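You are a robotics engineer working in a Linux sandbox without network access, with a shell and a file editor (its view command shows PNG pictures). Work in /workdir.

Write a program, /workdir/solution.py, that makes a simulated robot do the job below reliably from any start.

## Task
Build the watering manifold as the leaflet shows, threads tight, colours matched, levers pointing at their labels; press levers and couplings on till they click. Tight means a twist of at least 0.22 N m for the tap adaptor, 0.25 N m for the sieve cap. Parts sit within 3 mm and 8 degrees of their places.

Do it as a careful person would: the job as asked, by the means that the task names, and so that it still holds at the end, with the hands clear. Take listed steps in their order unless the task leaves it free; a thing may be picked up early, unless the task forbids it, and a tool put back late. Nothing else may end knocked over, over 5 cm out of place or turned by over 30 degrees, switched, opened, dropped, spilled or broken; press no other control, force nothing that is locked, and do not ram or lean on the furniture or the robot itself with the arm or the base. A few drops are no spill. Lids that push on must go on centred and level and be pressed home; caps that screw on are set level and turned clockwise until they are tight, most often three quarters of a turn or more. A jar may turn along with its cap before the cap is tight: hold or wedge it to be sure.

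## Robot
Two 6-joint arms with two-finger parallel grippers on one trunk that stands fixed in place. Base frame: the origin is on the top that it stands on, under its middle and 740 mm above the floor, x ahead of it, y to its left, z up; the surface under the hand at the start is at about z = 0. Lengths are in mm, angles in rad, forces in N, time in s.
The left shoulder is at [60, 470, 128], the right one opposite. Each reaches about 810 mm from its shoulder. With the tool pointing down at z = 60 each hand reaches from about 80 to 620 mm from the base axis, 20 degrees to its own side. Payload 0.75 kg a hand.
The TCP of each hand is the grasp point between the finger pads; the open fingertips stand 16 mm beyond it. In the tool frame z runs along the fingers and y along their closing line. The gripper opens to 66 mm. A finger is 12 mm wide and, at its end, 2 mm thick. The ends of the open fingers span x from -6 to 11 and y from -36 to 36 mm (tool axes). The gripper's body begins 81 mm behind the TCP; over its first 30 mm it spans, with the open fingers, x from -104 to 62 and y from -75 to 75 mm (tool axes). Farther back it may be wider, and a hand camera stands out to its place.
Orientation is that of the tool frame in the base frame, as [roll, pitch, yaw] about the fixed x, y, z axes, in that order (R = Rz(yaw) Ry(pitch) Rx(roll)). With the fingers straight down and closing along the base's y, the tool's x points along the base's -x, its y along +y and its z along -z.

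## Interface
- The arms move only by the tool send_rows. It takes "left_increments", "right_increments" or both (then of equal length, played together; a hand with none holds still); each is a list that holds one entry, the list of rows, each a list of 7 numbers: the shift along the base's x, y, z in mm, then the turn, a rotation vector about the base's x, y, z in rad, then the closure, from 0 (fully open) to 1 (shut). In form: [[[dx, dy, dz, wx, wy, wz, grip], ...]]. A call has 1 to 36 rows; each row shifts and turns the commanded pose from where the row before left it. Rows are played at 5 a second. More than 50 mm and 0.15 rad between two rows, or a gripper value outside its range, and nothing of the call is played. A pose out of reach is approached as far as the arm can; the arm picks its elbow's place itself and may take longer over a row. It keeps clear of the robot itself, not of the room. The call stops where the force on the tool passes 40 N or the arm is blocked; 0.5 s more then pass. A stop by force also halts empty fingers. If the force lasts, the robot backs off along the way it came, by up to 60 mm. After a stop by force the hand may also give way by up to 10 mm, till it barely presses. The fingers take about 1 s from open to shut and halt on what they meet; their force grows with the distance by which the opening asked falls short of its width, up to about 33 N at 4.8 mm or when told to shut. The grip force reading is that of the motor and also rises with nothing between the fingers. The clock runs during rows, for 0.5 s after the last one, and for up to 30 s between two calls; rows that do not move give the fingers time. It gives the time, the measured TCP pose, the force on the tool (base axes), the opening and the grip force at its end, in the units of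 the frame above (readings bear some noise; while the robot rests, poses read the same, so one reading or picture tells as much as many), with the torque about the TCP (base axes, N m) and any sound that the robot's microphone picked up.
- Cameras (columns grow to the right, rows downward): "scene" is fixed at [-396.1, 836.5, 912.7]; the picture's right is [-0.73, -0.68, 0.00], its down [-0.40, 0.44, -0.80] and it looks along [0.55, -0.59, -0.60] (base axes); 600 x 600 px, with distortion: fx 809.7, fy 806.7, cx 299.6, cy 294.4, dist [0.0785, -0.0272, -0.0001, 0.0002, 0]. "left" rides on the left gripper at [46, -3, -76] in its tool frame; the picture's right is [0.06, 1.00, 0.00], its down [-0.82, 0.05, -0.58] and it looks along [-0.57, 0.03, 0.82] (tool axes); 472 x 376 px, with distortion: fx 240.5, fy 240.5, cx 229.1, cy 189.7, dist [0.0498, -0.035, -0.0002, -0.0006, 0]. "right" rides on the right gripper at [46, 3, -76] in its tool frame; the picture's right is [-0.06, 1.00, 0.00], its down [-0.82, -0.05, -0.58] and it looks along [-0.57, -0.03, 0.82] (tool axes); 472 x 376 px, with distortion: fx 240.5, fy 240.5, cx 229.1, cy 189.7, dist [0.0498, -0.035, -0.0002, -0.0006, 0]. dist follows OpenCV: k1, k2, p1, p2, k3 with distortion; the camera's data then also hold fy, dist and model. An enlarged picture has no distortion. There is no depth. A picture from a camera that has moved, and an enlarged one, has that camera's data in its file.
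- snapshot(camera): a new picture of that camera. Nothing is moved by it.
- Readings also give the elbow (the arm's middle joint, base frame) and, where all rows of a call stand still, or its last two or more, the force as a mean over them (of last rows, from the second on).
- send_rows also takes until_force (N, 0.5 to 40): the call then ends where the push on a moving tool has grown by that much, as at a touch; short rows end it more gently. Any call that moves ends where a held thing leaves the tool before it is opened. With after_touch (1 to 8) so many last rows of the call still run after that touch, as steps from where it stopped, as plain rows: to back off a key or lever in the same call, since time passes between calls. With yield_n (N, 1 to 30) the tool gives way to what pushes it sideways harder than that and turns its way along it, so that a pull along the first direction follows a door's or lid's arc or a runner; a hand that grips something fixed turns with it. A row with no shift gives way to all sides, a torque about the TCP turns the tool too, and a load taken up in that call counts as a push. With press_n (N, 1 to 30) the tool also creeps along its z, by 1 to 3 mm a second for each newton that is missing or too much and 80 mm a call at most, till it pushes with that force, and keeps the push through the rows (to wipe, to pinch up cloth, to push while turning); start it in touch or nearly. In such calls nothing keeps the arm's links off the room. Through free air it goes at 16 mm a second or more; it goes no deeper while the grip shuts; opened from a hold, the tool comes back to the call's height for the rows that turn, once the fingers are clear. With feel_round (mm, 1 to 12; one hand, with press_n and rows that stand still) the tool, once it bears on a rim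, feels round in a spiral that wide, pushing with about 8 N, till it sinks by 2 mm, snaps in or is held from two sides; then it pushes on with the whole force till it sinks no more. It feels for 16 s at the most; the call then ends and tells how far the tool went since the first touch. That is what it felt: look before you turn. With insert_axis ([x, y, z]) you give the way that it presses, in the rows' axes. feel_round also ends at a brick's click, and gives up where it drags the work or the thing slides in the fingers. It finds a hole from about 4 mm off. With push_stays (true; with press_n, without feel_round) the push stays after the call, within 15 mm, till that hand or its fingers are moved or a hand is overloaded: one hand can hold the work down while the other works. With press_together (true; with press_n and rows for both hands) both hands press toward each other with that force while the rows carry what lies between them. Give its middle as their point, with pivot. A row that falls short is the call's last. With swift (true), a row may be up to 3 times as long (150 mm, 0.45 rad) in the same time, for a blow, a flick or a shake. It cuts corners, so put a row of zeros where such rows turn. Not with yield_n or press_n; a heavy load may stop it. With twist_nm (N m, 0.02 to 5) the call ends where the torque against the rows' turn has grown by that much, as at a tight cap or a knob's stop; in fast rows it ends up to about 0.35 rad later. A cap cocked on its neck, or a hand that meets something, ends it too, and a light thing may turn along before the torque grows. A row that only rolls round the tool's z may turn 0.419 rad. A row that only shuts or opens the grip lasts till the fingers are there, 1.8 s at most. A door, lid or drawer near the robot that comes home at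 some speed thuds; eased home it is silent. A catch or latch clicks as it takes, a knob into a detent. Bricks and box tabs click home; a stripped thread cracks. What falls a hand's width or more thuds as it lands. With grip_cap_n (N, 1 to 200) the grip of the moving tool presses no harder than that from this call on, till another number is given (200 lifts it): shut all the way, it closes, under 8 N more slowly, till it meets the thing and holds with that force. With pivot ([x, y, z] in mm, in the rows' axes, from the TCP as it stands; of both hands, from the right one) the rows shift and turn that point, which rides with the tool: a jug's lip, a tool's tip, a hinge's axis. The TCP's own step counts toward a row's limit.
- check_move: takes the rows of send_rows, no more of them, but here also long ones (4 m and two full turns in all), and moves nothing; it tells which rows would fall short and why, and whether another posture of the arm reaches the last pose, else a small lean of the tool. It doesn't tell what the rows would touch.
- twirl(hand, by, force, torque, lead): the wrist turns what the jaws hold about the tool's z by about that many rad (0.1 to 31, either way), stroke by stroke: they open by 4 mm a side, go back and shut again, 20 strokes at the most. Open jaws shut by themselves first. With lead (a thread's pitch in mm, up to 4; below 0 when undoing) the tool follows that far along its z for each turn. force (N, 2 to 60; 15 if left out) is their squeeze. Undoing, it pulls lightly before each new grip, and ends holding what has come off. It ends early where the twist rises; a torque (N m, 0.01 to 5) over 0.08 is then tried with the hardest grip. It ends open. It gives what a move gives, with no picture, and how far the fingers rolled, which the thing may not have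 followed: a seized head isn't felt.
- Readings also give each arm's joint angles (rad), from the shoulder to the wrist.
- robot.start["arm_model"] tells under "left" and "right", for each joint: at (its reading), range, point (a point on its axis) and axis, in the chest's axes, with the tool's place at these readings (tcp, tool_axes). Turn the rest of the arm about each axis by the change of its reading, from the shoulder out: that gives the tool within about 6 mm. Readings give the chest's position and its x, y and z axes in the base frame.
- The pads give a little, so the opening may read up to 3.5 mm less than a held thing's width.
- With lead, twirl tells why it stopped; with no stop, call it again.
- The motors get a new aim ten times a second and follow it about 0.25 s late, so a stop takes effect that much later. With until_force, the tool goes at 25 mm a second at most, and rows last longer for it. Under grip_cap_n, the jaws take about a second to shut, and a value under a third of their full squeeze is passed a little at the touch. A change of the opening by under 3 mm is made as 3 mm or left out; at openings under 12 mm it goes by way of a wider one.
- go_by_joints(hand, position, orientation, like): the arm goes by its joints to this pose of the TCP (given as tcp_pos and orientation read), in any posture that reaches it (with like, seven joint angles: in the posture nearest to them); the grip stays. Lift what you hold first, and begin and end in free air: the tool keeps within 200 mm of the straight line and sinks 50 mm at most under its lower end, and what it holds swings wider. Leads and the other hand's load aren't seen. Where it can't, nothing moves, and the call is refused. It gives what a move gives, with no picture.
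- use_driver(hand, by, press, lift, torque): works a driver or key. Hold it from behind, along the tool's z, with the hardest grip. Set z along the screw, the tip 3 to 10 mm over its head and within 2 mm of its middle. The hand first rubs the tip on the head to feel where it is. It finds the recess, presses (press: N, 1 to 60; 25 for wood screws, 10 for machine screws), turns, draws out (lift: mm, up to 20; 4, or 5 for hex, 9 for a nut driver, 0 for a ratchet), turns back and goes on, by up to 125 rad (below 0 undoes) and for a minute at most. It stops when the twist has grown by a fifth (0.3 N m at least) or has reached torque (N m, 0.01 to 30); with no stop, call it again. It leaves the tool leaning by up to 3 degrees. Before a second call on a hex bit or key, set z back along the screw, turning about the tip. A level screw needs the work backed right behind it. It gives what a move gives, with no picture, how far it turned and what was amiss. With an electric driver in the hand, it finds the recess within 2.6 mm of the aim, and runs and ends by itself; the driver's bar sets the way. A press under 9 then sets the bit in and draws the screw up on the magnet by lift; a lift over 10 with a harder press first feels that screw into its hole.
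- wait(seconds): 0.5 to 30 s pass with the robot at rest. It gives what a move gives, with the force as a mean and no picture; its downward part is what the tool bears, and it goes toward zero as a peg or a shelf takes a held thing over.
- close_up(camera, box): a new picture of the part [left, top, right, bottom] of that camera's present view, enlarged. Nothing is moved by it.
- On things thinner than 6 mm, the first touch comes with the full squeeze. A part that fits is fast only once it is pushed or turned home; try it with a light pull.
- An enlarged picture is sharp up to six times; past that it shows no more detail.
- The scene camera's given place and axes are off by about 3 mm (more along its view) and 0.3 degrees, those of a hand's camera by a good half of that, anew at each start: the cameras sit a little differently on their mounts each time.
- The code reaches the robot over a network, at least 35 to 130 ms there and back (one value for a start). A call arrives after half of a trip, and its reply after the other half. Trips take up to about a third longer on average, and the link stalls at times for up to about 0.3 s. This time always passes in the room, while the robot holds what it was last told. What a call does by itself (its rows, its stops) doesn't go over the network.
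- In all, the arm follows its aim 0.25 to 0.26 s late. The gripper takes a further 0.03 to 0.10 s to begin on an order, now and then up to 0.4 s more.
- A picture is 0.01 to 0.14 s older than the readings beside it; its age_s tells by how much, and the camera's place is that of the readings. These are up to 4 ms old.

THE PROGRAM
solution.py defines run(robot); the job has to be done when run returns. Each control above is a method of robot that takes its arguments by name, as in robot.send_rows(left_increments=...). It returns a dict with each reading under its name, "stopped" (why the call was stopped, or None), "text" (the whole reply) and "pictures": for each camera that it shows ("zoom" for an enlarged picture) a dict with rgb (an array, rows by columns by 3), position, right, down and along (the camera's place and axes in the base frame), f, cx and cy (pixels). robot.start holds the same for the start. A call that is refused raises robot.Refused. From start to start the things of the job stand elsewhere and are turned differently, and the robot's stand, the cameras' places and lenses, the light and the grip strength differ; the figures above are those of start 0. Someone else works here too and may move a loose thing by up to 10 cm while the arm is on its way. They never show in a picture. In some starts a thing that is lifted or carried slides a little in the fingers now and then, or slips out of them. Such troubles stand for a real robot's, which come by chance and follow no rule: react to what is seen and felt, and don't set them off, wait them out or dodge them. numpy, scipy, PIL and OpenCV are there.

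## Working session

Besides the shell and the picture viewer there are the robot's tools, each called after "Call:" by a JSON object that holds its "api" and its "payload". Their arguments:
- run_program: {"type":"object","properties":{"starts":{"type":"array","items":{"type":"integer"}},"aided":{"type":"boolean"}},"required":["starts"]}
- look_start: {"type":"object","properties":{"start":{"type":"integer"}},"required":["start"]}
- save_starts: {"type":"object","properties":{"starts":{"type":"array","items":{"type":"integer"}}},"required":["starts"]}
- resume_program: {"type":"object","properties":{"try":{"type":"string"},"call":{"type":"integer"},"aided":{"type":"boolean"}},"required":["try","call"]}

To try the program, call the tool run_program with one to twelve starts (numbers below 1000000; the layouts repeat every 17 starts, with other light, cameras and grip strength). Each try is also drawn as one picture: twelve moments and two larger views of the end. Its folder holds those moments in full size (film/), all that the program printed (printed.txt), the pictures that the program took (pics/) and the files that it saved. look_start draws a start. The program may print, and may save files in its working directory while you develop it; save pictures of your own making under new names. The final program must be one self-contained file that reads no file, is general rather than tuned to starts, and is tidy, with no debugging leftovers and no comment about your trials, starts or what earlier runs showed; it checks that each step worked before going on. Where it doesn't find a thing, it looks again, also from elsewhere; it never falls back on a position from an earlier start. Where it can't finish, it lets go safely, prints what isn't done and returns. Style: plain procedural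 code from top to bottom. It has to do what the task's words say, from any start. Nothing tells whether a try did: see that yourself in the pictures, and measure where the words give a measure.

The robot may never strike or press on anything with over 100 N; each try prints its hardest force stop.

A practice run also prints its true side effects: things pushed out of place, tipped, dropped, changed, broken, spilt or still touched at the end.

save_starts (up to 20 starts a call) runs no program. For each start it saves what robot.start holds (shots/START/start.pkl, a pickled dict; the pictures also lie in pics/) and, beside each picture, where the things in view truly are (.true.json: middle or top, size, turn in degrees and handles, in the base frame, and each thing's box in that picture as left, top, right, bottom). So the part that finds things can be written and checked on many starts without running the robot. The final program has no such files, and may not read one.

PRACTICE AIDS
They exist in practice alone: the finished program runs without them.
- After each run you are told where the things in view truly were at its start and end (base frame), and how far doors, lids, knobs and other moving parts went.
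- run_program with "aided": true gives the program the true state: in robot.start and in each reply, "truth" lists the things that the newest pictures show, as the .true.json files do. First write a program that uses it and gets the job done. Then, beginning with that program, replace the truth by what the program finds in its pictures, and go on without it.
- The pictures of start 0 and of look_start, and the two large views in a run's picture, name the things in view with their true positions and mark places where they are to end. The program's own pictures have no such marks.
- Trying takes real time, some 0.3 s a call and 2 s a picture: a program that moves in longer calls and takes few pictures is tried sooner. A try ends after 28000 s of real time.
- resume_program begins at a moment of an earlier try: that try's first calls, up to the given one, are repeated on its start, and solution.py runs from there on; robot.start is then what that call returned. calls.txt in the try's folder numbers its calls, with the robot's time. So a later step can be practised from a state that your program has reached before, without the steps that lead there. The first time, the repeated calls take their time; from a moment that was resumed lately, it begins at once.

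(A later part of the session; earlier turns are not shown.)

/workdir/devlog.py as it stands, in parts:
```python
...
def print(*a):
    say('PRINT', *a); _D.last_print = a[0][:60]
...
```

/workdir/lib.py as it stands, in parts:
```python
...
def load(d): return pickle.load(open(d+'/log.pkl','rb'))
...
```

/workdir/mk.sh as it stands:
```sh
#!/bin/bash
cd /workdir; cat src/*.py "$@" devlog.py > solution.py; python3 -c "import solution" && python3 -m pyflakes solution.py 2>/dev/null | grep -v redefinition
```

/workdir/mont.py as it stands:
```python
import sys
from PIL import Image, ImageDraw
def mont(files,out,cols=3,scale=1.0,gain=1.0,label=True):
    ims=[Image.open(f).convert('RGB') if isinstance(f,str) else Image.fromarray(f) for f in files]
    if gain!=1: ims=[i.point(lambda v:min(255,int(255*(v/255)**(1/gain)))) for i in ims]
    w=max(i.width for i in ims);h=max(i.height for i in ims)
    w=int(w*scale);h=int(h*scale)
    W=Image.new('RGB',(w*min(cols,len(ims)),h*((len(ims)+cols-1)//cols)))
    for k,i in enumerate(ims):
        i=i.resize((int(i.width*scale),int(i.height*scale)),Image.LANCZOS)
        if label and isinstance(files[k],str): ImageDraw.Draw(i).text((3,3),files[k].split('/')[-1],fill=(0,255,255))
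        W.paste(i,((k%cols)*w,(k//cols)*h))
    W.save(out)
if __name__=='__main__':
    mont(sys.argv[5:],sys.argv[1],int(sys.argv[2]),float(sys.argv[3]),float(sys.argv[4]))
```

Call:
{"api": "run_program", "payload": {"starts": [306,307,308,309,310,311,312,313,314]}}

```text
start 306: the program ran to its end; ended at 1994 s after 1660 calls; force stops 0; side effects: none; picture: runs/027_start306/film.png
truly, at the start (base frame, mm): check valve middle [208.0, -115.0, 12.0], turned -118.0 degrees; check valve middle [193.0, 93.0, 12.0], turned -173.0 degrees; check valve middle [432.0, 262.0, 12.0], turned 110.0 degrees; check valve middle [432.0, 36.0, 12.0], turned -167.0 degrees; mesh sieve middle [377.0, 409.0, 23.0], turned 146.0 degrees; tap adaptor middle [210.0, -54.0, 22.0], turned 45.0 degrees; red hose coupling middle [428.0, -88.0, 15.0], turned 149.0 degrees; red tap lever middle [479.0, -344.0, 8.0], turned 122.0 degrees; tap adaptor middle [430.0, 190.0, 22.0], turned 44.0 degrees; yellow hose coupling middle [279.0, -493.0, 15.0], turned -122.0 degrees; yellow tap lever middle [393.0, -309.0, 8.0], turned -52.0 degrees; tap adaptor middle [597.0, 255.0, 22.0], turned 50.0 degrees; blue hose coupling middle [456.0, -257.0, 15.0], turned -100.0 degrees; blue tap lever middle [436.0, -497.0, 8.0], turned 25.0 degrees; tap adaptor middle [196.0, 397.0, 22.0], turned 156.0 degrees; orange hose coupling middle [447.0, -163.0, 15.0], turned 153.0 degrees
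truly, at the end (base frame, mm): check valve middle [358.0, -190.0, 66.0], turned 107.0 degrees; check valve middle [358.0, -125.0, 66.0], turned 121.0 degrees; mesh sieve middle [358.0, 86.0, 74.0], turned 121.0 degrees; tap adaptor middle [358.0, -60.0, 79.0], turned -5.0 degrees; red hose coupling middle [358.0, 5.0, 106.0], turned -65.0 degrees; red tap lever middle [280.0, 5.0, 44.0], turned -89.0 degrees; tap adaptor middle [358.0, -125.0, 79.0], turned 64.0 degrees; yellow hose coupling middle [358.0, -60.0, 106.0], turned -49.0 degrees; yellow tap lever middle [280.0, -60.0, 44.0], turned -90.0 degrees; tap adaptor middle [358.0, -190.0, 79.0], turned -115.0 degrees; blue hose coupling middle [358.0, -125.0, 106.0], turned -45.0 degrees; blue tap lever middle [280.0, -125.0, 44.0], turned -90.0 degrees; tap adaptor middle [358.0, 5.0, 79.0], turned 124.0 degrees; orange hose coupling middle [358.0, -190.0, 106.0], turned -23.0 degrees; orange tap lever middle [280.0, -190.0, 44.0], turned -91.0 degrees; sieve cap middle [358.0, 85.0, 88.0], turned -115.0 degrees
The manifold is built.

start 307: the program ran to its end; ended at 1854 s after 1594 calls; force stops 0; side effects: none; picture: runs/027_start307/film.png
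truly, at the start (base frame, mm): check valve middle [369.0, 229.0, 12.0], turned -31.0 degrees; check valve middle [192.0, 24.0, 12.0], turned -163.0 degrees; check valve middle [455.0, 404.0, 12.0], turned -57.0 degrees; check valve middle [281.0, 317.0, 12.0], turned 11.0 degrees; mesh sieve middle [142.0, 64.0, 23.0], turned -137.0 degrees; tap adaptor middle [467.0, 264.0, 22.0], turned 161.0 degrees; red hose coupling middle [439.0, -212.0, 15.0], turned -65.0 degrees; red tap lever middle [160.0, -338.0, 8.0], turned -75.0 degrees; tap adaptor middle [170.0, 374.0, 22.0], turned 11.0 degrees; yellow hose coupling middle [140.0, -267.0, 15.0], turned -31.0 degrees; yellow tap lever middle [410.0, -281.0, 8.0], turned -79.0 degrees; tap adaptor middle [123.0, 181.0, 22.0], turned 40.0 degrees; blue hose coupling middle [283.0, -514.0, 15.0], turned -81.0 degrees; blue tap lever middle [433.0, -493.0, 8.0], turned -170.0 degrees; tap adaptor middle [434.0, -106.0, 22.0], turned -96.0 degrees; orange hose coupling middle [360.0, -355.0, 15.0], turned -174.0 degrees
truly, at the end (base frame, mm): check valve middle [358.0, -60.0, 66.0], turned -78.0 degrees; check valve middle [358.0, 4.0, 66.0], turned 8.0 degrees; tap adaptor middle [358.0, -125.0, 79.0], turned 110.0 degrees; red hose coupling middle [358.0, 5.0, 106.0], turned -23.0 degrees; red tap lever middle [280.0, 5.0, 44.0], turned -89.0 degrees; tap adaptor middle [358.0, -190.0, 79.0], turned 11.0 degrees; yellow hose coupling middle [358.0, -60.0, 106.0], turned 0.0 degrees; yellow tap lever middle [280.0, -60.0, 44.0], turned -90.0 degrees; tap adaptor middle [358.0, 5.0, 79.0], turned -11.0 degrees; blue hose coupling middle [358.0, -125.0, 106.0], turned -9.0 degrees; blue tap lever middle [280.0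, -125.0, 44.0], turned -90.0 degrees; tap adaptor middle [358.0, -60.0, 79.0], turned -99.0 degrees; orange hose coupling middle [358.0, -190.0, 106.0], turned -113.0 degrees; orange tap lever middle [280.0, -190.0, 44.0], turned -89.0 degrees; sieve cap middle [358.0, 85.0, 88.0], turned 161.0 degrees; clay plant pot middle [398.0, 570.0, 70.0], turned -90.0 degrees
valve of the red outlet: the valve is no longer where it was
The manifold is built.

start 308: the program ran to its end; ended at 2142 s after 1805 calls; force stops 0; side effects: none; picture: runs/027_start308/film.png
truly, at the start (base frame, mm): check valve middle [140.0, -173.0, 12.0], turned 70.0 degrees; check valve middle [79.0, -163.0, 12.0], turned 90.0 degrees; check valve middle [331.0, 304.0, 12.0], turned -9.0 degrees; check valve middle [308.0, 159.0, 12.0], turned -52.0 degrees; mesh sieve middle [464.0, 167.0, 23.0], turned -96.0 degrees; tap adaptor middle [391.0, -145.0, 22.0], turned -36.0 degrees; red hose coupling middle [295.0, -461.0, 15.0], turned 54.0 degrees; red tap lever middle [214.0, -464.0, 8.0], turned 102.0 degrees; tap adaptor middle [539.0, 176.0, 22.0], turned 153.0 degrees; yellow hose coupling middle [373.0, -642.0, 15.0], turned 93.0 degrees; yellow tap lever middle [24.0, -327.0, 8.0], turned -121.0 degrees; tap adaptor middle [130.0, 257.0, 22.0], turned -78.0 degrees; blue hose coupling middle [259.0, -558.0, 15.0], turned 114.0 degrees; blue tap lever middle [252.0, -643.0, 8.0], turned -168.0 degrees; tap adaptor middle [268.0, 100.0, 22.0], turned 55.0 degrees; orange hose coupling middle [384.0, -264.0, 15.0], turned 180.0 degrees
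truly, at the end (base frame, mm): mesh sieve middle [308.0, -65.0, 74.0], turned -142.0 degrees; tap adaptor middle [308.0, -145.0, 79.0], turned 115.0 degrees; red hose coupling middle [308.0, -145.0, 106.0], turned -67.0 degrees; red tap lever middle [230.0, -145.0, 44.0], turned -89.0 degrees; tap adaptor middle [308.0, -340.0, 79.0], turned -147.0 degrees; yellow hose coupling middle [308.0, -210.0, 106.0], turned -68.0 degrees; yellow tap lever middle [230.0, -210.0, 44.0], turned -90.0 degrees; tap adaptor middle [308.0, -275.0, 79.0], turned -60.0 degrees; blue hose coupling middle [308.0, -275.0, 106.0], turned -66.0 degrees; blue tap lever middle [230.0, -275.0, 44.0], turned -90.0 degrees; tap adaptor middle [308.0, -210.0, 79.0], turned 142.0 degrees; orange hose coupling middle [308.0, -340.0, 106.0], turned -46.0 degrees; orange tap lever middle [230.0, -340.0, 44.0], turned -90.0 degrees; sieve cap middle [308.0, -65.0, 88.0], turned -47.0 degrees; clay plant pot middle [348.0, 420.0, 70.0], turned -90.0 degrees; leaflet middle [538.0, -157.0, 133.0], turned -90.0 degrees
adaptor of the orange outlet: the hand doesn't get down to the adaptor
The manifold is built.

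start 309: the program ran to its end; ended at 1826 s after 1554 calls; force stops 0; side effects: none; picture: runs/027_start309/film.png
truly, at the start (base frame, mm): check valve middle [414.0, -70.0, 12.0], turned 90.0 degrees; check valve middle [105.0, 40.0, 12.0], turned -47.0 degrees; check valve middle [321.0, 274.0, 12.0], turned -145.0 degrees; check valve middle [139.0, -31.0, 12.0], turned 24.0 degrees; mesh sieve middle [221.0, 305.0, 23.0], turned 113.0 degrees; tap adaptor middle [111.0, -104.0, 22.0], turned -79.0 degrees; red hose coupling middle [127.0, -294.0, 15.0], turned -104.0 degrees; red tap lever middle [280.0, -384.0, 8.0], turned 17.0 degrees; tap adaptor middle [68.0, 311.0, 22.0], turned -177.0 degrees; yellow hose coupling middle [389.0, -238.0, 15.0], turned -65.0 degrees; yellow tap lever middle [254.0, -314.0, 8.0], turned -165.0 degrees; tap adaptor middle [500.0, 283.0, 22.0], turned 31.0 degrees; blue hose coupling middle [398.0, -160.0, 15.0], turned 167.0 degrees; tap adaptor middle [36.0, 105.0, 22.0], turned 157.0 degrees; orange hose coupling middle [369.0, -347.0, 15.0], turned 29.0 degrees; orange tap lever middle [283.0, -448.0, 8.0], turned 107.0 degrees
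truly, at the end (base frame, mm): check valve middle [307.0, -240.0, 66.0], turned 113.0 degrees; check valve middle [308.0, -45.0, 66.0], turned -81.0 degrees; tap adaptor middle [308.0, -45.0, 79.0], turned -85.0 degrees; red hose coupling middle [308.0, -45.0, 106.0], turned 15.0 degrees; red tap lever middle [230.0, -45.0, 44.0], turned -91.0 degrees; tap adaptor middle [308.0, -175.0, 79.0], turned -135.0 degrees; yellow hose coupling middle [308.0, -110.0, 106.0], turned 168.0 degrees; yellow tap lever middle [230.0, -110.0, 44.0], turned -90.0 degrees; tap adaptor middle [308.0, -240.0, 79.0], turned 46.0 degrees; blue hose coupling middle [308.0, -175.0, 106.0], turned -120.0 degrees; blue tap lever middle [230.0, -175.0, 44.0], turned -92.0 degrees; tap adaptor middle [308.0, -110.0, 79.0], turned 14.0 degrees; orange hose coupling middle [308.0, -240.0, 106.0], turned -99.0 degrees; orange tap lever middle [230.0, -240.0, 44.0], turned -91.0 degrees; sieve cap middle [308.0, 35.0, 88.0], turned -89.0 degrees; clay plant pot middle [348.0, 520.0, 70.0], turned -90.0 degrees
sieve: the sieve is no longer where it was
The manifold is built.

start 310: the program ran to its end; ended at 2082 s after 1712 calls; force stops 0; side effects: none; picture: runs/027_start310/film.png
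truly, at the start (base frame, mm): check valve middle [261.0, 228.0, 12.0], turned -57.0 degrees; check valve middle [141.0, 261.0, 12.0], turned -3.0 degrees; check valve middle [263.0, 325.0, 12.0], turned 95.0 degrees; check valve middle [443.0, 398.0, 12.0], turned 73.0 degrees; mesh sieve middle [377.0, 147.0, 23.0], turned -155.0 degrees; tap adaptor middle [178.0, 369.0, 22.0], turned -166.0 degrees; red hose coupling middle [384.0, -397.0, 15.0], turned -173.0 degrees; red tap lever middle [284.0, -451.0, 8.0], turned 54.0 degrees; tap adaptor middle [339.0, 278.0, 22.0], turned -43.0 degrees; yellow hose coupling middle [85.0, -252.0, 15.0], turned 8.0 degrees; yellow tap lever middle [248.0, -375.0, 8.0], turned 10.0 degrees; tap adaptor middle [130.0, 195.0, 22.0], turned 139.0 degrees; blue hose coupling middle [322.0, -330.0, 15.0], turned -67.0 degrees; blue tap lever middle [315.0, -552.0, 8.0], turned 116.0 degrees; tap adaptor middle [478.0, 159.0, 22.0], turned 140.0 degrees; orange hose coupling middle [160.0, -115.0, 15.0], turned -82.0 degrees
truly, at the end (base frame, mm): check valve middle [308.0, -110.0, 66.0], turned -69.0 degrees; check valve middle [308.0, -176.0, 66.0], turned 95.0 degrees; check valve middle [308.0, -240.0, 66.0], turned 30.0 degrees; mesh sieve middle [308.0, 36.0, 74.0], turned -159.0 degrees; tap adaptor middle [308.0, -240.0, 79.0], turned -172.0 degrees; red hose coupling middle [308.0, -45.0, 106.0], turned -86.0 degrees; red tap lever middle [230.0, -45.0, 44.0], turned -90.0 degrees; tap adaptor middle [308.0, -175.0, 79.0], turned -54.0 degrees; yellow hose coupling middle [308.0, -110.0, 106.0], turned -138.0 degrees; yellow tap lever middle [230.0, -110.0, 44.0], turned -91.0 degrees; tap adaptor middle [308.0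, -45.0, 79.0], turned 89.0 degrees; blue hose coupling middle [308.0, -175.0, 106.0], turned 5.0 degrees; tap adaptor middle [308.0, -110.0, 79.0], turned 19.0 degrees; orange hose coupling middle [308.0, -240.0, 106.0], turned -121.0 degrees; orange tap lever middle [230.0, -240.0, 44.0], turned -90.0 degrees; sieve cap middle [308.0, 35.0, 88.0], turned 70.0 degrees
The manifold is built.

start 311: the program ran to its end; ended at 1828 s after 1565 calls; force stops 0; side effects: none; picture: runs/027_start311/film.png
truly, at the start (base frame, mm): check valve middle [159.0, 172.0, 12.0], turned -58.0 degrees; check valve middle [234.0, 383.0, 12.0], turned -148.0 degrees; check valve middle [161.0, 219.0, 12.0], turned 137.0 degrees; check valve middle [160.0, 332.0, 12.0], turned 154.0 degrees; mesh sieve middle [461.0, 349.0, 23.0], turned -82.0 degrees; tap adaptor middle [135.0, 79.0, 22.0], turned 147.0 degrees; red hose coupling middle [383.0, -275.0, 15.0], turned -2.0 degrees; red tap lever middle [340.0, -190.0, 8.0], turned 60.0 degrees; tap adaptor middle [454.0, 140.0, 22.0], turned -113.0 degrees; yellow hose coupling middle [212.0, -127.0, 15.0], turned -32.0 degrees; yellow tap lever middle [144.0, -147.0, 8.0], turned -52.0 degrees; tap adaptor middle [294.0, 504.0, 22.0], turned 34.0 degrees; blue hose coupling middle [377.0, -378.0, 15.0], turned -5.0 degrees; blue tap lever middle [204.0, -430.0, 8.0], turned 87.0 degrees; tap adaptor middle [549.0, 326.0, 22.0], turned 35.0 degrees; orange hose coupling middle [187.0, -29.0, 15.0], turned -92.0 degrees
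truly, at the end (base frame, mm): check valve middle [358.0, 39.0, 66.0], turned -154.0 degrees; tap adaptor middle [358.0, -25.0, 79.0], turned 139.0 degrees; red hose coupling middle [358.0, 105.0, 106.0], turned -22.0 degrees; red tap lever middle [280.0, 105.0, 44.0], turned -89.0 degrees; tap adaptor middle [358.0, -90.0, 79.0], turned 154.0 degrees; yellow hose coupling middle [358.0, 40.0, 106.0], turned -87.0 degrees; yellow tap lever middle [280.0, 40.0, 44.0], turned -89.0 degrees; tap adaptor middle [358.0, 40.0, 79.0], turned 16.0 degrees; blue hose coupling middle [358.0, -25.0, 106.0], turned 1.0 degrees; blue tap lever middle [280.0, -25.0, 44.0], turned -91.0 degrees; tap adaptor middle [358.0, 105.0, 79.0], turned -67.0 degrees; orange hose coupling middle [358.0, -90.0, 106.0], turned -107.0 degrees; orange tap lever middle [280.0, -90.0, 44.0], turned -90.0 degrees; sieve cap middle [358.0, 185.0, 88.0], turned 116.0 degrees; clay plant pot middle [398.0, 670.0, 70.0], turned -90.0 degrees; seed tray middle [488.0, -560.0, 25.0], turned -3.0 degrees
The manifold is built.

start 312: the program ran to its end; ended at 1877 s after 1581 calls; force stops 1, the hardest at 40 N; side effects: none; picture: runs/027_start312/film.png
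truly, at the start (base frame, mm): check valve middle [315.0, 323.0, 12.0], turned 70.0 degrees; check valve middle [308.0, 525.0, 12.0], turned 119.0 degrees; check valve middle [312.0, 375.0, 12.0], turned 99.0 degrees; check valve middle [403.0, 396.0, 12.0], turned -84.0 degrees; mesh sieve middle [165.0, 263.0, 23.0], turned 172.0 degrees; tap adaptor middle [269.0, 450.0, 22.0], turned 106.0 degrees; red hose coupling middle [156.0, -339.0, 15.0], turned -166.0 degrees; red tap lever middle [115.0, -82.0, 8.0], turned 123.0 degrees; tap adaptor middle [414.0, 525.0, 22.0], turned -13.0 degrees; yellow hose coupling middle [363.0, -157.0, 15.0], turned -47.0 degrees; yellow tap lever middle [212.0, -79.0, 8.0], turned -18.0 degrees; tap adaptor middle [450.0, 287.0, 22.0], turned -93.0 degrees; blue hose coupling middle [453.0, -274.0, 15.0], turned -102.0 degrees; blue tap lever middle [342.0, -259.0, 8.0], turned -179.0 degrees; tap adaptor middle [198.0, 443.0, 22.0], turned 65.0 degrees; orange hose coupling middle [431.0, -139.0, 15.0], turned -83.0 degrees
truly, at the end (base frame, mm): check valve middle [358.0, 91.0, 66.0], turned 90.0 degrees; check valve middle [358.0, 25.0, 66.0], turned 119.0 degrees; check valve middle [358.0, -40.0, 66.0], turned 161.0 degrees; check valve middle [358.0, 156.0, 66.0], turned -87.0 degrees; tap adaptor middle [358.0, 25.0, 79.0], turned 102.0 degrees; red hose coupling middle [358.0, 155.0, 106.0], turned 143.0 degrees; red tap lever middle [280.0, 155.0, 44.0], turned -90.0 degrees; tap adaptor middle [358.0, 90.0, 79.0], turned 23.0 degrees; yellow hose coupling middle [358.0, 90.0, 106.0], turned -24.0 degrees; yellow tap lever middle [280.0, 90.0, 44.0], turned -89.0 degrees; tap adaptor middle [358.0, -40.0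, 79.0], turned -168.0 degrees; blue hose coupling middle [358.0, 25.0, 106.0], turned -38.0 degrees; blue tap lever middle [280.0, 25.0, 44.0], turned -90.0 degrees; tap adaptor middle [358.0, 155.0, 79.0], turned 33.0 degrees; orange hose coupling middle [358.0, -40.0, 106.0], turned -20.0 degrees; orange tap lever middle [280.0, -40.0, 44.0], turned -91.0 degrees
adaptor of the yellow outlet: the left arm stopped: stopped in row 2 (left hand): the force on the tool passed its limit at 40 N (the readings are from after the stop); the commanded pose is now the measured one
lever of the yellow outlet: the hand doesn't get down to the lever
The manifold is built.

start 313: the program ran to its end; ended at 1856 s after 1504 calls; force stops 0; side effects: none; picture: runs/027_start313/film.png
truly, at the start (base frame, mm): check valve middle [101.0, 299.0, 12.0], turned 38.0 degrees; check valve middle [-4.0, 323.0, 12.0], turned -83.0 degrees; check valve middle [145.0, 362.0, 12.0], turned -108.0 degrees; check valve middle [298.0, 545.0, 12.0], turned -72.0 degrees; mesh sieve middle [329.0, 601.0, 23.0], turned -97.0 degrees; tap adaptor middle [100.0, 215.0, 22.0], turned -29.0 degrees; red hose coupling middle [466.0, -205.0, 15.0], turned 5.0 degrees; red tap lever middle [143.0, -271.0, 8.0], turned -24.0 degrees; tap adaptor middle [188.0, 580.0, 22.0], turned -55.0 degrees; yellow hose coupling middle [140.0, -346.0, 15.0], turned -153.0 degrees; yellow tap lever middle [137.0, -82.0, 8.0], turned -146.0 degrees; tap adaptor middle [204.0, 388.0, 22.0], turned 96.0 degrees; blue hose coupling middle [118.0, 61.0, 15.0], turned 97.0 degrees; blue tap lever middle [237.0, -245.0, 8.0], turned 135.0 degrees; tap adaptor middle [380.0, -13.0, 22.0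], turned 112.0 degrees; orange hose coupling middle [106.0, -156.0, 15.0], turned -24.0 degrees
truly, at the end (base frame, mm): check valve middle [308.0, 155.0, 66.0], turned -77.0 degrees; mesh sieve middle [308.0, 235.0, 74.0], turned -27.0 degrees; tap adaptor middle [308.0, 90.0, 79.0], turned -36.0 degrees; red hose coupling middle [308.0, 155.0, 106.0], turned 117.0 degrees; red tap lever middle [230.0, 155.0, 44.0], turned -89.0 degrees; tap adaptor middle [308.0, 25.0, 79.0], turned -86.0 degrees; yellow hose coupling middle [308.0, 90.0, 106.0], turned 54.0 degrees; yellow tap lever middle [230.0, 90.0, 44.0], turned -90.0 degrees; tap adaptor middle [308.0, -40.0, 79.0], turned 114.0 degrees; blue hose coupling middle [308.0, 25.0, 106.0], turned 144.0 degrees; blue tap lever middle [230.0, 25.0, 44.0], turned -90.0 degrees; tap adaptor middle [308.0, 155.0, 79.0], turned -79.0 degrees; orange hose coupling middle [308.0, -40.0, 106.0], turned -22.0 degrees; orange tap lever middle [230.0, -40.0, 44.0], turned -90.0 degrees; sieve cap middle [308.0, 235.0, 88.0], turned 57.0 degrees; seed tray middle [438.0, -510.0, 25.0], turned -3.0 degrees
The manifold is built.

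start 314: the program ran to its end; ended at 1969 s after 1600 calls; force stops 0; side effects: none; picture: runs/027_start314/film.png
truly, at the start (base frame, mm): check valve middle [180.0, 116.0, 12.0], turned 108.0 degrees; check valve middle [220.0, 372.0, 12.0], turned 52.0 degrees; check valve middle [272.0, 282.0, 12.0], turned -59.0 degrees; check valve middle [216.0, 422.0, 12.0], turned 31.0 degrees; mesh sieve middle [381.0, 334.0, 23.0], turned -37.0 degrees; tap adaptor middle [404.0, 447.0, 22.0], turned 149.0 degrees; red hose coupling middle [492.0, -252.0, 15.0], turned 16.0 degrees; red tap lever middle [99.0, -235.0, 8.0], turned 13.0 degrees; tap adaptor middle [444.0, 40.0, 22.0], turned -163.0 degrees; yellow hose coupling middle [342.0, -187.0, 15.0], turned -151.0 degrees; yellow tap lever middle [98.0, -128.0, 8.0], turned 160.0 degrees; tap adaptor middle [447.0, 274.0, 22.0], turned 152.0 degrees; blue hose coupling middle [125.0, 46.0, 15.0], turned -60.0 degrees; blue tap lever middle [288.0, -332.0, 8.0], turned 93.0 degrees; tap adaptor middle [510.0, 453.0, 22.0], turned -67.0 degrees; orange hose coupling middle [386.0, -292.0, 15.0], turned 139.0 degrees
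truly, at the end (base frame, mm): check valve middle [358.0, 105.0, 66.0], turned -57.0 degrees; mesh sieve middle [358.0, 185.0, 74.0], turned -40.0 degrees; tap adaptor middle [358.0, 40.0, 79.0], turned 173.0 degrees; red hose coupling middle [358.0, 105.0, 106.0], turned 51.0 degrees; red tap lever middle [280.0, 105.0, 44.0], turned -89.0 degrees; tap adaptor middle [358.0, -25.0, 79.0], turned 140.0 degrees; yellow hose coupling middle [358.0, 40.0, 106.0], turned -28.0 degrees; yellow tap lever middle [280.0, 40.0, 44.0], turned -90.0 degrees; tap adaptor middle [358.0, -90.0, 79.0], turned 143.0 degrees; blue hose coupling middle [358.0, -25.0, 106.0], turned 42.0 degrees; blue tap lever middle [280.0, -25.0, 44.0], turned -90.0 degrees; tap adaptor middle [358.0, 105.0, 79.0], turned -121.0 degrees; orange hose coupling middle [358.0, -90.0, 106.0], turned 136.0 degrees; orange tap lever middle [280.0, -90.0, 44.0], turned -92.0 degrees; sieve cap middle [358.0, 185.0, 88.0], turned 105.0 degrees; seed tray middle [488.0, -560.0, 25.0], turned -3.0 degrees
The manifold is built.
```

View /workdir/runs/027_start312/film.png

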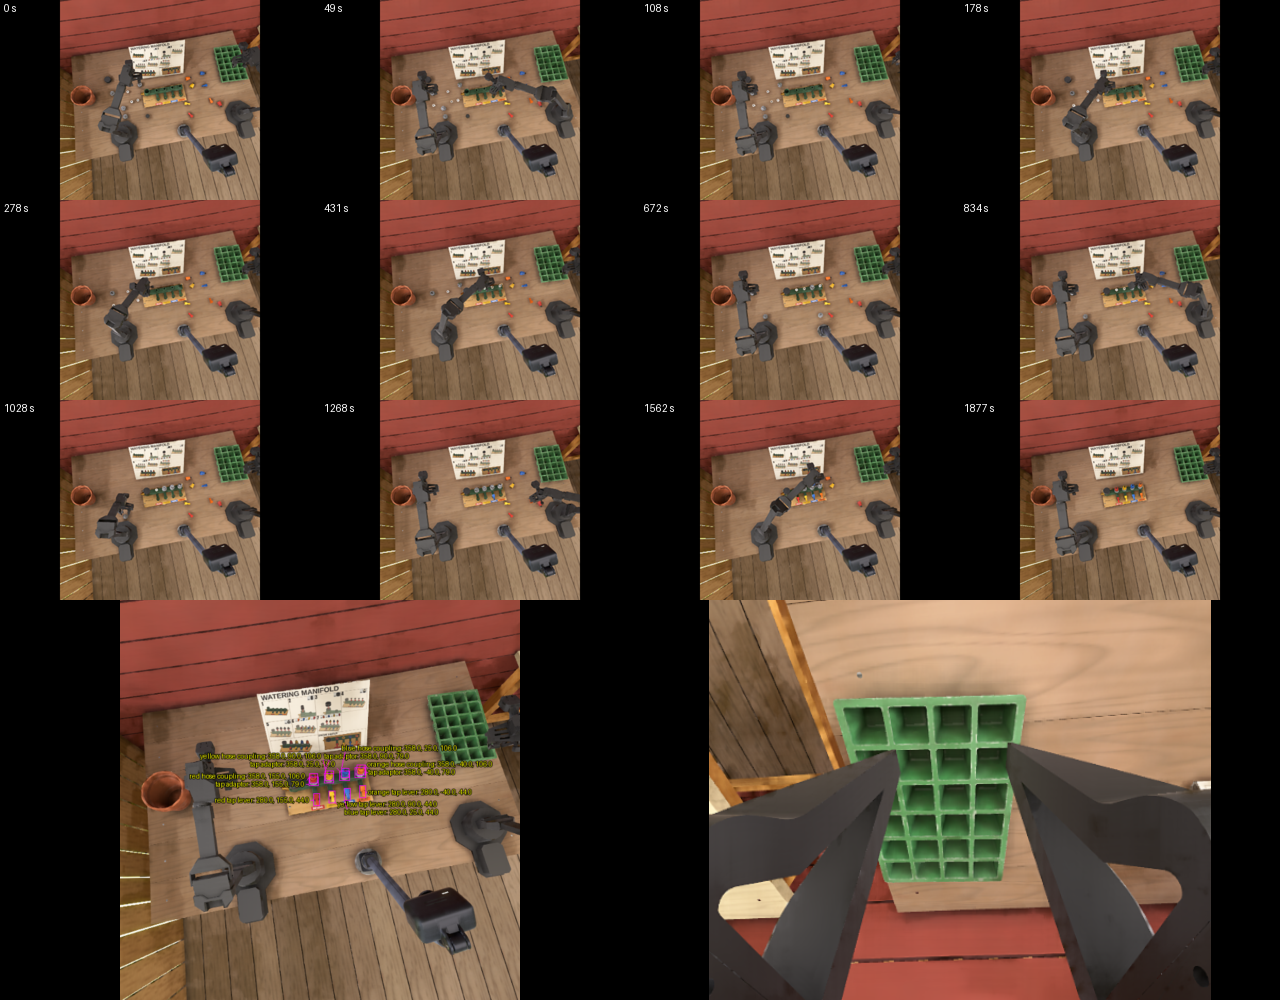

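```bash
cd /workdir; ls runs/027_start312 runs/027_start312/film; ls runs/027_start312/pics | wc -l; ls runs/027_start312/pics | head -8; head -5 runs/027_start312/calls.txt | cut -c1-300; grep -n -i -E "stop|limit" runs/027_start312/calls.txt | cut -c1-300 | head
```

```text
runs/027_start312:
calls.txt
film
film.png
pics
printed.txt
solution.py

runs/027_start312/film:
00_0s.png
01_49s.png
02_108s.png
03_178s.png
04_278s.png
05_431s.png
06_672s.png
07_834s.png
08_1028s.png
09_1268s.png
10_1562s.png
11_1877s.png
510
000_left.json
000_left.png
000_right.json
000_right.png
000_scene.json
000_scene.png
005_zoom.json
005_zoom.png
1 1.3 s go_by_joints
2 2.4 s go_by_joints
3 5.8 s send_rows
4 5.8 s close_up
5 8.1 s send_rows
```

```bash
cd /workdir; export OMP_NUM_THREADS=1; cat > f1.py <<'EOF'
import glob,sys,json,cv2,numpy as np
from mont import mont
ims=[]
for d in sorted(glob.glob(f'runs/{sys.argv[1]}_start*')):
    im=cv2.imread(sorted(glob.glob(d+'/film/*.png'))[-1])[:,:,::-1].copy()
    hsv=cv2.cvtColor(im,cv2.COLOR_RGB2HSV);m=(hsv[...,0]>100)&(hsv[...,0]<115)&(hsv[...,1]>130)&(hsv[...,2]>90)
    y,x=np.nonzero(m);cx,cy=int(np.median(x))-25,int(np.median(y))
    c=cv2.resize(im[cy-50:cy+50,cx-85:cx+85],None,fx=3,fy=3,interpolation=cv2.INTER_CUBIC)
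    cv2.putText(c,d.split('start')[1],(3,18),0,.7,(0,255,255),2);ims.append(c)
mont(ims,'v/m2.png',3,1,1.2)
EOF
python3 f1.py 027; cat runs/027_start312/pics/005_zoom.json; ls runs/027_start312/pics | tail -4; grep -c close_up runs/027_start312/calls.txt
```

```text
{"position": [180.5, 66.2, 352.6], "right": [-0.0607, 0.998, 0.0186], "down": [0.8173, 0.039, 0.5749], "along": [0.573, 0.0501, -0.818], "f": 236.6, "cx": 227.5, "cy": 189.8, "age_s": 0.042}948_zoom.json
948_zoom.png
949_zoom.json
949_zoom.png
252
```

View /workdir/v/m2.png

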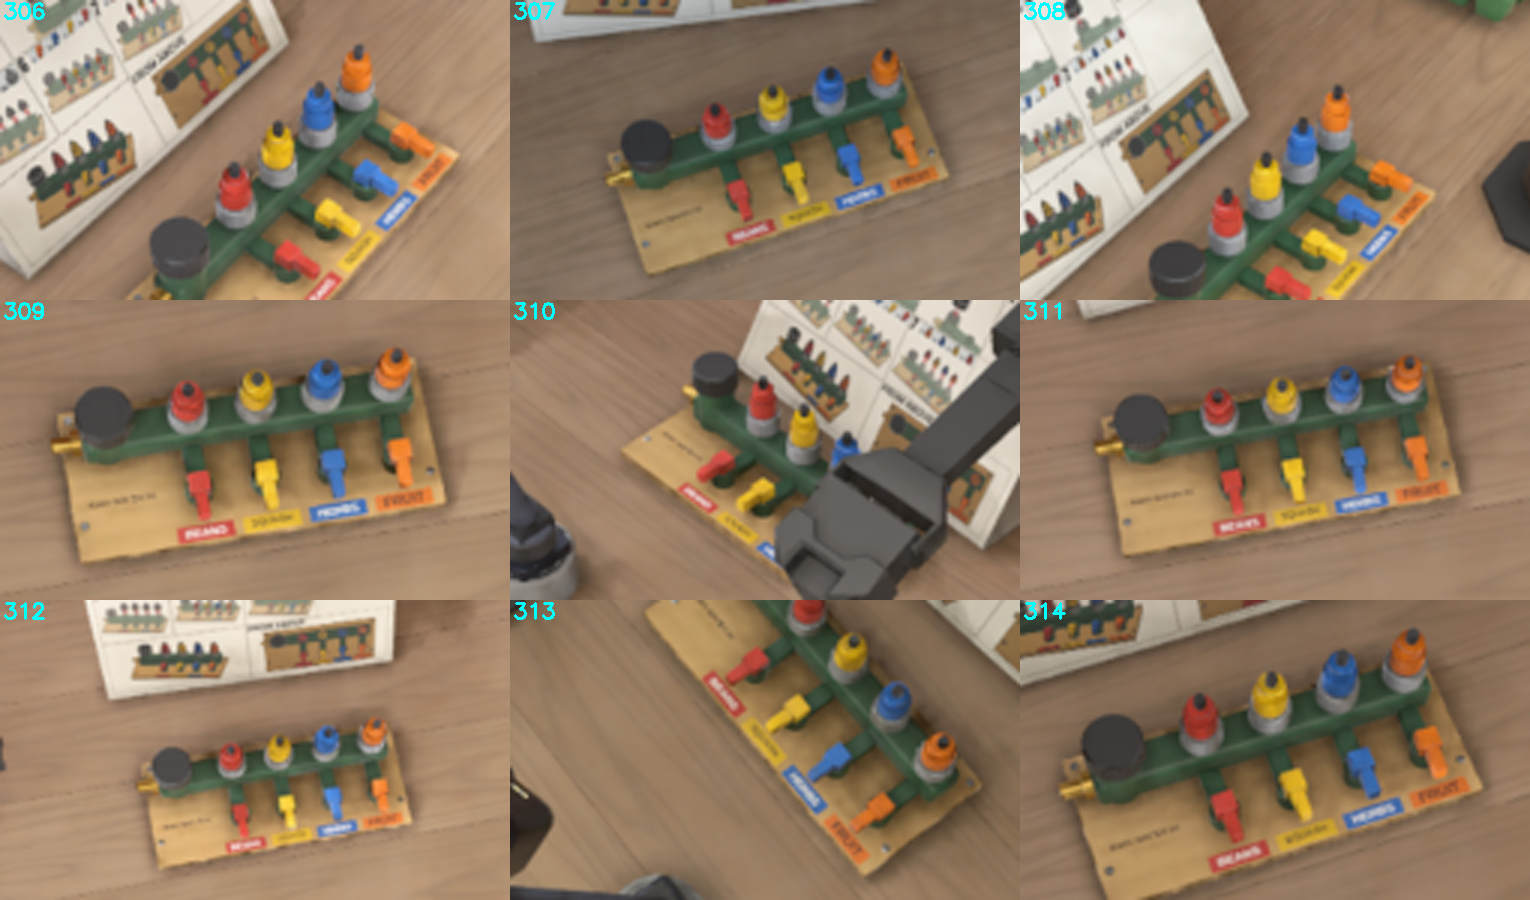

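```bash
cd /workdir; ./mk.sh; wc -l solution.py
```

```text
1846 solution.py
```

Call:
{"api": "run_program", "payload": {"starts": [312,308]}}

```text
start 312: the program ran to its end; ended at 1836 s after 1565 calls; force stops 0; side effects: none; picture: runs/028_start312/film.png
truly, at the start (base frame, mm): check valve middle [315.0, 323.0, 12.0], turned 70.0 degrees; check valve middle [308.0, 525.0, 12.0], turned 119.0 degrees; check valve middle [312.0, 375.0, 12.0], turned 99.0 degrees; check valve middle [403.0, 396.0, 12.0], turned -84.0 degrees; mesh sieve middle [165.0, 263.0, 23.0], turned 172.0 degrees; tap adaptor middle [269.0, 450.0, 22.0], turned 106.0 degrees; red hose coupling middle [156.0, -339.0, 15.0], turned -166.0 degrees; red tap lever middle [115.0, -82.0, 8.0], turned 123.0 degrees; tap adaptor middle [414.0, 525.0, 22.0], turned -13.0 degrees; yellow hose coupling middle [363.0, -157.0, 15.0], turned -47.0 degrees; yellow tap lever middle [212.0, -79.0, 8.0], turned -18.0 degrees; tap adaptor middle [450.0, 287.0, 22.0], turned -93.0 degrees; blue hose coupling middle [453.0, -274.0, 15.0], turned -102.0 degrees; blue tap lever middle [342.0, -259.0, 8.0], turned -179.0 degrees; tap adaptor middle [198.0, 443.0, 22.0], turned 65.0 degrees; orange hose coupling middle [431.0, -139.0, 15.0], turned -83.0 degrees
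truly, at the end (base frame, mm): check valve middle [358.0, 90.0, 66.0], turned 92.0 degrees; check valve middle [358.0, 25.0, 66.0], turned 118.0 degrees; check valve middle [358.0, -40.0, 66.0], turned 163.0 degrees; check valve middle [358.0, 155.0, 66.0], turned -85.0 degrees; tap adaptor middle [358.0, 25.0, 79.0], turned 103.0 degrees; red hose coupling middle [358.0, 155.0, 106.0], turned 145.0 degrees; red tap lever middle [280.0, 155.0, 44.0], turned -89.0 degrees; tap adaptor middle [358.0, 90.0, 79.0], turned -21.0 degrees; yellow hose coupling middle [358.0, 90.0, 106.0], turned -22.0 degrees; yellow tap lever middle [280.0, 90.0, 44.0], turned -90.0 degrees; tap adaptor middle [358.0, -40.0, 79.0], turned -170.0 degrees; blue hose coupling middle [358.0, 25.0, 106.0], turned -13.0 degrees; blue tap lever middle [280.0, 24.0, 44.0], turned -87.0 degrees; tap adaptor middle [358.0, 155.0, 79.0], turned 19.0 degrees; orange hose coupling middle [358.0, -40.0, 106.0], turned -90.0 degrees; orange tap lever middle [280.0, -40.0, 44.0], turned -90.0 degrees
The manifold is built.

start 308: the program ran to its end; ended at 1971 s after 1713 calls; force stops 0; side effects: none; picture: runs/028_start308/film.png
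truly, at the start (base frame, mm): check valve middle [140.0, -173.0, 12.0], turned 70.0 degrees; check valve middle [79.0, -163.0, 12.0], turned 90.0 degrees; check valve middle [331.0, 304.0, 12.0], turned -9.0 degrees; check valve middle [308.0, 159.0, 12.0], turned -52.0 degrees; mesh sieve middle [464.0, 167.0, 23.0], turned -96.0 degrees; tap adaptor middle [391.0, -145.0, 22.0], turned -36.0 degrees; red hose coupling middle [295.0, -461.0, 15.0], turned 54.0 degrees; red tap lever middle [214.0, -464.0, 8.0], turned 102.0 degrees; tap adaptor middle [539.0, 176.0, 22.0], turned 153.0 degrees; yellow hose coupling middle [373.0, -642.0, 15.0], turned 93.0 degrees; yellow tap lever middle [24.0, -327.0, 8.0], turned -121.0 degrees; tap adaptor middle [130.0, 257.0, 22.0], turned -78.0 degrees; blue hose coupling middle [259.0, -558.0, 15.0], turned 114.0 degrees; blue tap lever middle [252.0, -643.0, 8.0], turned -168.0 degrees; tap adaptor middle [268.0, 100.0, 22.0], turned 55.0 degrees; orange hose coupling middle [384.0, -264.0, 15.0], turned 180.0 degrees
truly, at the end (base frame, mm): mesh sieve middle [308.0, -65.0, 74.0], turned -137.0 degrees; tap adaptor middle [308.0, -145.0, 79.0], turned 114.0 degrees; red hose coupling middle [308.0, -145.0, 106.0], turned -69.0 degrees; red tap lever middle [230.0, -145.0, 44.0], turned -91.0 degrees; tap adaptor middle [308.0, -340.0, 79.0], turned 161.0 degrees; yellow hose coupling middle [308.0, -210.0, 106.0], turned -66.0 degrees; yellow tap lever middle [230.0, -210.0, 44.0], turned -88.0 degrees; tap adaptor middle [308.0, -275.0, 79.0], turned -61.0 degrees; blue hose coupling middle [308.0, -275.0, 106.0], turned -68.0 degrees; blue tap lever middle [230.0, -275.0, 44.0], turned -91.0 degrees; tap adaptor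 middle [308.0, -210.0, 79.0], turned 73.0 degrees; orange hose coupling middle [308.0, -340.0, 106.0], turned -26.0 degrees; orange tap lever middle [230.0, -340.0, 44.0], turned -90.0 degrees; sieve cap middle [308.0, -65.0, 88.0], turned 11.0 degrees; clay plant pot middle [348.0, 420.0, 70.0], turned -90.0 degrees; leaflet middle [538.0, -157.0, 133.0], turned -90.0 degrees
The manifold is built.
```

```bash
cd /workdir; export OMP_NUM_THREADS=1; cp final_027.py solution.py; grep -E "PRINT|!!" runs/028_*/say.txt | cut -c1-200; grep -A16 "===== adaptor of the yellow" runs/028_start312/say.txt | cut -c1-200;  grep -A12 "===== lever of the yellow" runs/028_start312/say.txt | cut -c1-200; python3 - <<'EOF'
import glob,os,json
d='runs/027_start312'
C=[l.split() for l in open(d+'/calls.txt')]
K=[(int(c[0]),float(c[1])) for c in C if c[3]=='close_up']
F=sorted(glob.glob(d+'/pics/*_zoom.json'),key=lambda f:int(os.path.basename(f).split('_')[0]))
print(len(K),len(F))
for (n,t),f in zip(K,F):
    if 900<t<1250: j=json.load(open(f));print(n,t,os.path.basename(f),j['position'],j['along'],round(j['f']))
EOF
```

```text
runs/028_start308/say.txt:[178 207s] PRINT cap: the cap is no longer where it was
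runs/028_start308/say.txt:[1653 1911s] PRINT coupling of the orange outlet: the coupling is not seen as it should be in the hand
runs/028_start308/say.txt:[1713 1971s] PRINT The manifold is built.
runs/028_start312/say.txt:[1565 1836s] PRINT The manifold is built.
[726 856s] choose ===== adaptor of the yellow outlet [401.62 527.21   2.16] {'left': [0.0]}
[735 868s] pick left [403.5  527.47   1.78] w 35.7 q [0.15 0.19 2.07 0.01 0.83 0.13]
[737 869s] look_in_hand   True [-0.19 -0.29 20.46] [ 0.    0.01 -1.  ] 0.94
[739 874s] look_in_hand   True [ 0.35 -0.37 20.54] [ 0.    0.01 -1.  ] 0.8
[741 875s] look_in_hand   True [ 0.27 -0.31 20.63] [ 0.    0.01 -1.  ] 0.92
[742 875s] sight_seat   [-0.24 -0.17 -0.11] 0.65
[748 881s] sink   h 8.7 [ 0.06 32.01 67.1 ] off [ 0.18 -0.4 ] 9.5
[751 884s] look_in_hand   True [ 0.5  -0.31 20.42] [-0.01  0.01 -1.  ] 0.96
[752 884s] sight_seat   [-0.15 -0.05  0.05] 0.68
[760 892s] sink   h 5.2 [-0.94 32.18 63.79] off [-0.94 -0.11] 12.3
[781 920s] grip_anew [-0.35 32.65 62.52] 35.7
[809 955s] grip_anew [-0.98 32.9  60.18] 36.1
[838 991s] grip_anew [-1.25 31.49 58.26] 36.1
[861 1013s] screw_tight [-0.32 31.97 56.47] [0.04, 0.15, 0.32, 0.31, 0.37, 0.38, 0.4, 0.44]
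[865 1017s] sight_seat   [ 0.24 -0.59  0.42] 0.68
[866 1017s] sight_seated adaptor of the yellow outlet [-0.12  0.06  0.42] [ 0.   -0.   -0.01] 0.56
[866 1017s] choose ===== adaptor of the red outlet [186.89 441.88   1.55] {'left': [0.0]}
[1150 1333s] choose ===== lever of the yellow outlet [214.88 -65.73  -1.12] {'left': [0.0, -0.25, 0.25]}
[1162 1354s] pick left [214.05 -65.02  -1.79] w 19.4 q [-1.31  0.84  0.96  0.02  1.29  0.53]
[1164 1355s] look_in_hand   True [ 0.08  0.3  19.71] [ 0.01  0.   -1.  ] 0.94
[1166 1358s] look_in_hand   True [ 0.45  0.49 19.93] [ 0.01  0.   -1.  ] 0.91
[1168 1360s] look_in_hand   True [ 0.34  0.52 20.  ] [ 0.01  0.   -1.  ] 0.94
[1169 1360s] sight_seat   [-0.94  0.33 -0.41] 0.55
[1178 1369s] sink   h 1.6 [-65.78  33.1   36.37] off [0.26 0.34] 12.0
[1186 1378s] sink   h 0.3  off [ 0.34 -0.21] 8.5
[1192 1384s] press_home [1.1, 2.1, 8.5, 12.6, 17.0, (16.0, 'snap'), 3.9, 0.4]
[1193 1384s] sight_seat   [-0.53  0.29 -0.26] 0.66
[1194 1384s] sight_seated lever of the yellow outlet [ 0.22 -0.18  0.61] [-0.    0.01 -0.  ] 0.95
[1194 1384s] choose ===== lever of the red outlet [103.44 -90.86  -0.96] {'left': [0.0, -0.25, 0.25]}
[1204 1400s] pick left [102.15 -88.44  -2.75] w 19.4 q [-1.43  0.76  1.12 -0.24  1.1  -1.97]
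252 252
856 1019.3 911_zoom.json [401.6, 94.7, 203.0] [-0.5441, -0.1684, -0.822] 359
857 1019.6 912_zoom.json [401.6, 94.7, 203.1] [-0.5441, -0.1684, -0.822] 519
859 1026.3 914_zoom.json [218.4, 426.5, 169.3] [0.21, 0.0065, -0.9776] 525
861 1027.8 917_zoom.json [204.2, 433.0, 130.4] [0.1768, 0.0198, -0.984] 618
868 1034.7 924_zoom.json [189.6, 436.5, 133.9] [0.189, 0.0156, -0.9818] 380
870 1040.2 926_zoom.json [401.2, 338.7, 136.3] [0.1524, 0.0748, -0.9855] 380
877 1050.5 933_zoom.json [355.7, 340.7, 162.5] [0.6143, 0.0391, -0.7881] 523
879 1052.0 935_zoom.json [353.5, 338.7, 123.4] [0.6147, 0.039, -0.7877] 628
888 1060.6 944_zoom.json [354.3, 339.5, 126.6] [0.6178, 0.0411, -0.7852] 388
890 1063.7 946_zoom.json [313.4, 179.7, 196.8] [0.4793, -0.4088, -0.7766] 388
892 1065.0 948_zoom.json [314.6, 180.2, 171.8] [0.4779, -0.4129, -0.7753] 388
893 1065.2 949_zoom.json [314.5, 180.2, 171.5] [0.4779, -0.4129, -0.7752] 305
1018 1217.1 1077_zoom.json [349.3, 103.5, 202.1] [0.0775, 0.5346, -0.8415] 355
1019 1217.2 1078_zoom.json [349.4, 103.5, 202.2] [0.0775, 0.5346, -0.8415] 512
1022 1224.5 1081_zoom.json [346.8, -232.6, 171.6] [-0.0249, -0.5496, -0.835] 516
1024 1226.0 1083_zoom.json [343.9, -229.2, 131.6] [-0.0289, -0.5533, -0.8325] 645
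1032 1233.7 1091_zoom.json [345.7, -230.9, 131.2] [-0.0297, -0.5526, -0.8329] 505
1034 1238.0 1093_zoom.json [253.7, 17.2, 184.6] [0.5147, 0.0084, -0.8573] 505
1036 1239.3 1095_zoom.json [254.6, 17.5, 161.1] [0.5236, 0.0121, -0.8519] 505
1037 1239.5 1096_zoom.json [254.6, 17.5, 161.0] [0.5236, 0.012, -0.8519] 309
```

```bash
cd /workdir; export OMP_NUM_THREADS=1; cat > f2.py <<'EOF'
import glob,os,json,sys,cv2
from mont import mont
d=sys.argv[1];a,b=map(float,sys.argv[2:4])
C=[l.split() for l in open(d+'/calls.txt')]
K=[(int(c[0]),float(c[1])) for c in C if c[3]=='close_up']
F=sorted(glob.glob(d+'/pics/*_zoom.json'),key=lambda f:int(os.path.basename(f).split('_')[0]));ims=[]
for (n,t),f in zip(K,F):
    if a<t<b:
        j=json.load(open(f));print(n,t,os.path.basename(f),j['position'],j['along'],round(j['f']))
        im=cv2.imread(f[:-4]+'png')[:,:,::-1].copy();cv2.putText(im,f'{n} {t}',(3,18),0,.7,(0,255,255),2);ims.append(im)
mont(ims[:20],'v/m1.png',5,.64,1.3)
EOF
python3 f2.py runs/027_start312 800 1022; awk '$2>850 && $2<900' runs/027_start312/calls.txt | awk '{printf "%s:%s%s ", $1,$2,($4=="close_up"?"P":"")}'
```

```text
704 843.4 756_zoom.json [362.9, -93.9, 195.2] [-0.0328, 0.5866, -0.8092] 339
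705 843.6 757_zoom.json [362.9, -93.9, 195.3] [-0.0327, 0.5867, -0.8091] 488
708 850.1 760_zoom.json [363.3, 520.5, 171.6] [0.6257, 0.0632, -0.7776] 528
710 851.6 762_zoom.json [359.9, 521.5, 126.6] [0.6206, 0.0613, -0.7818] 647
717 858.1 769_zoom.json [362.1, 521.5, 124.0] [0.6187, 0.0626, -0.7831] 389
719 862.4 771_zoom.json [321.1, 49.6, 199.1] [0.4033, 0.4114, -0.8173] 389
721 863.7 773_zoom.json [324.1, 46.7, 175.7] [0.4047, 0.41, -0.8173] 389
722 864.0 774_zoom.json [324.1, 46.8, 175.6] [0.4046, 0.4101, -0.8173] 303
736 879.6 789_zoom.json [305.8, 80.4, 236.8] [0.6091, 0.0142, -0.793] 535
738 881.2 791_zoom.json [305.3, 80.5, 194.5] [0.6104, 0.0105, -0.792] 653
747 889.5 800_zoom.json [307.1, 79.9, 159.8] [0.6041, 0.02, -0.7967] 273
856 1019.3 911_zoom.json [401.6, 94.7, 203.0] [-0.5441, -0.1684, -0.822] 359
857 1019.6 912_zoom.json [401.6, 94.7, 203.1] [-0.5441, -0.1684, -0.822] 519
707:850.1 708:850.1P 709:851.6 710:851.6P 711:852.9 712:853.9 713:854.8 714:855.8 715:856.8 716:858.0 717:858.1P 718:862.4 719:862.4P 720:863.7 721:863.7P 722:864.0P 723:865.1 724:866.1 725:867.1 726:868.1 727:869.0 728:870.3 729:871.5 730:872.5 731:873.9 732:875.0 733:875.8 734:877.2 735:879.6 736:879.6P 737:881.1 738:881.2P 739:882.4 740:883.4 741:884.4 742:885.4 743:886.3 744:887.3 745:888.3 746:889.5 747:889.5P 748:890.8 749:892.0 750:893.0 751:894.0 752:895.0 753:896.0 754:897.0 755:898.0 756:898.9 757:899.9 
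```

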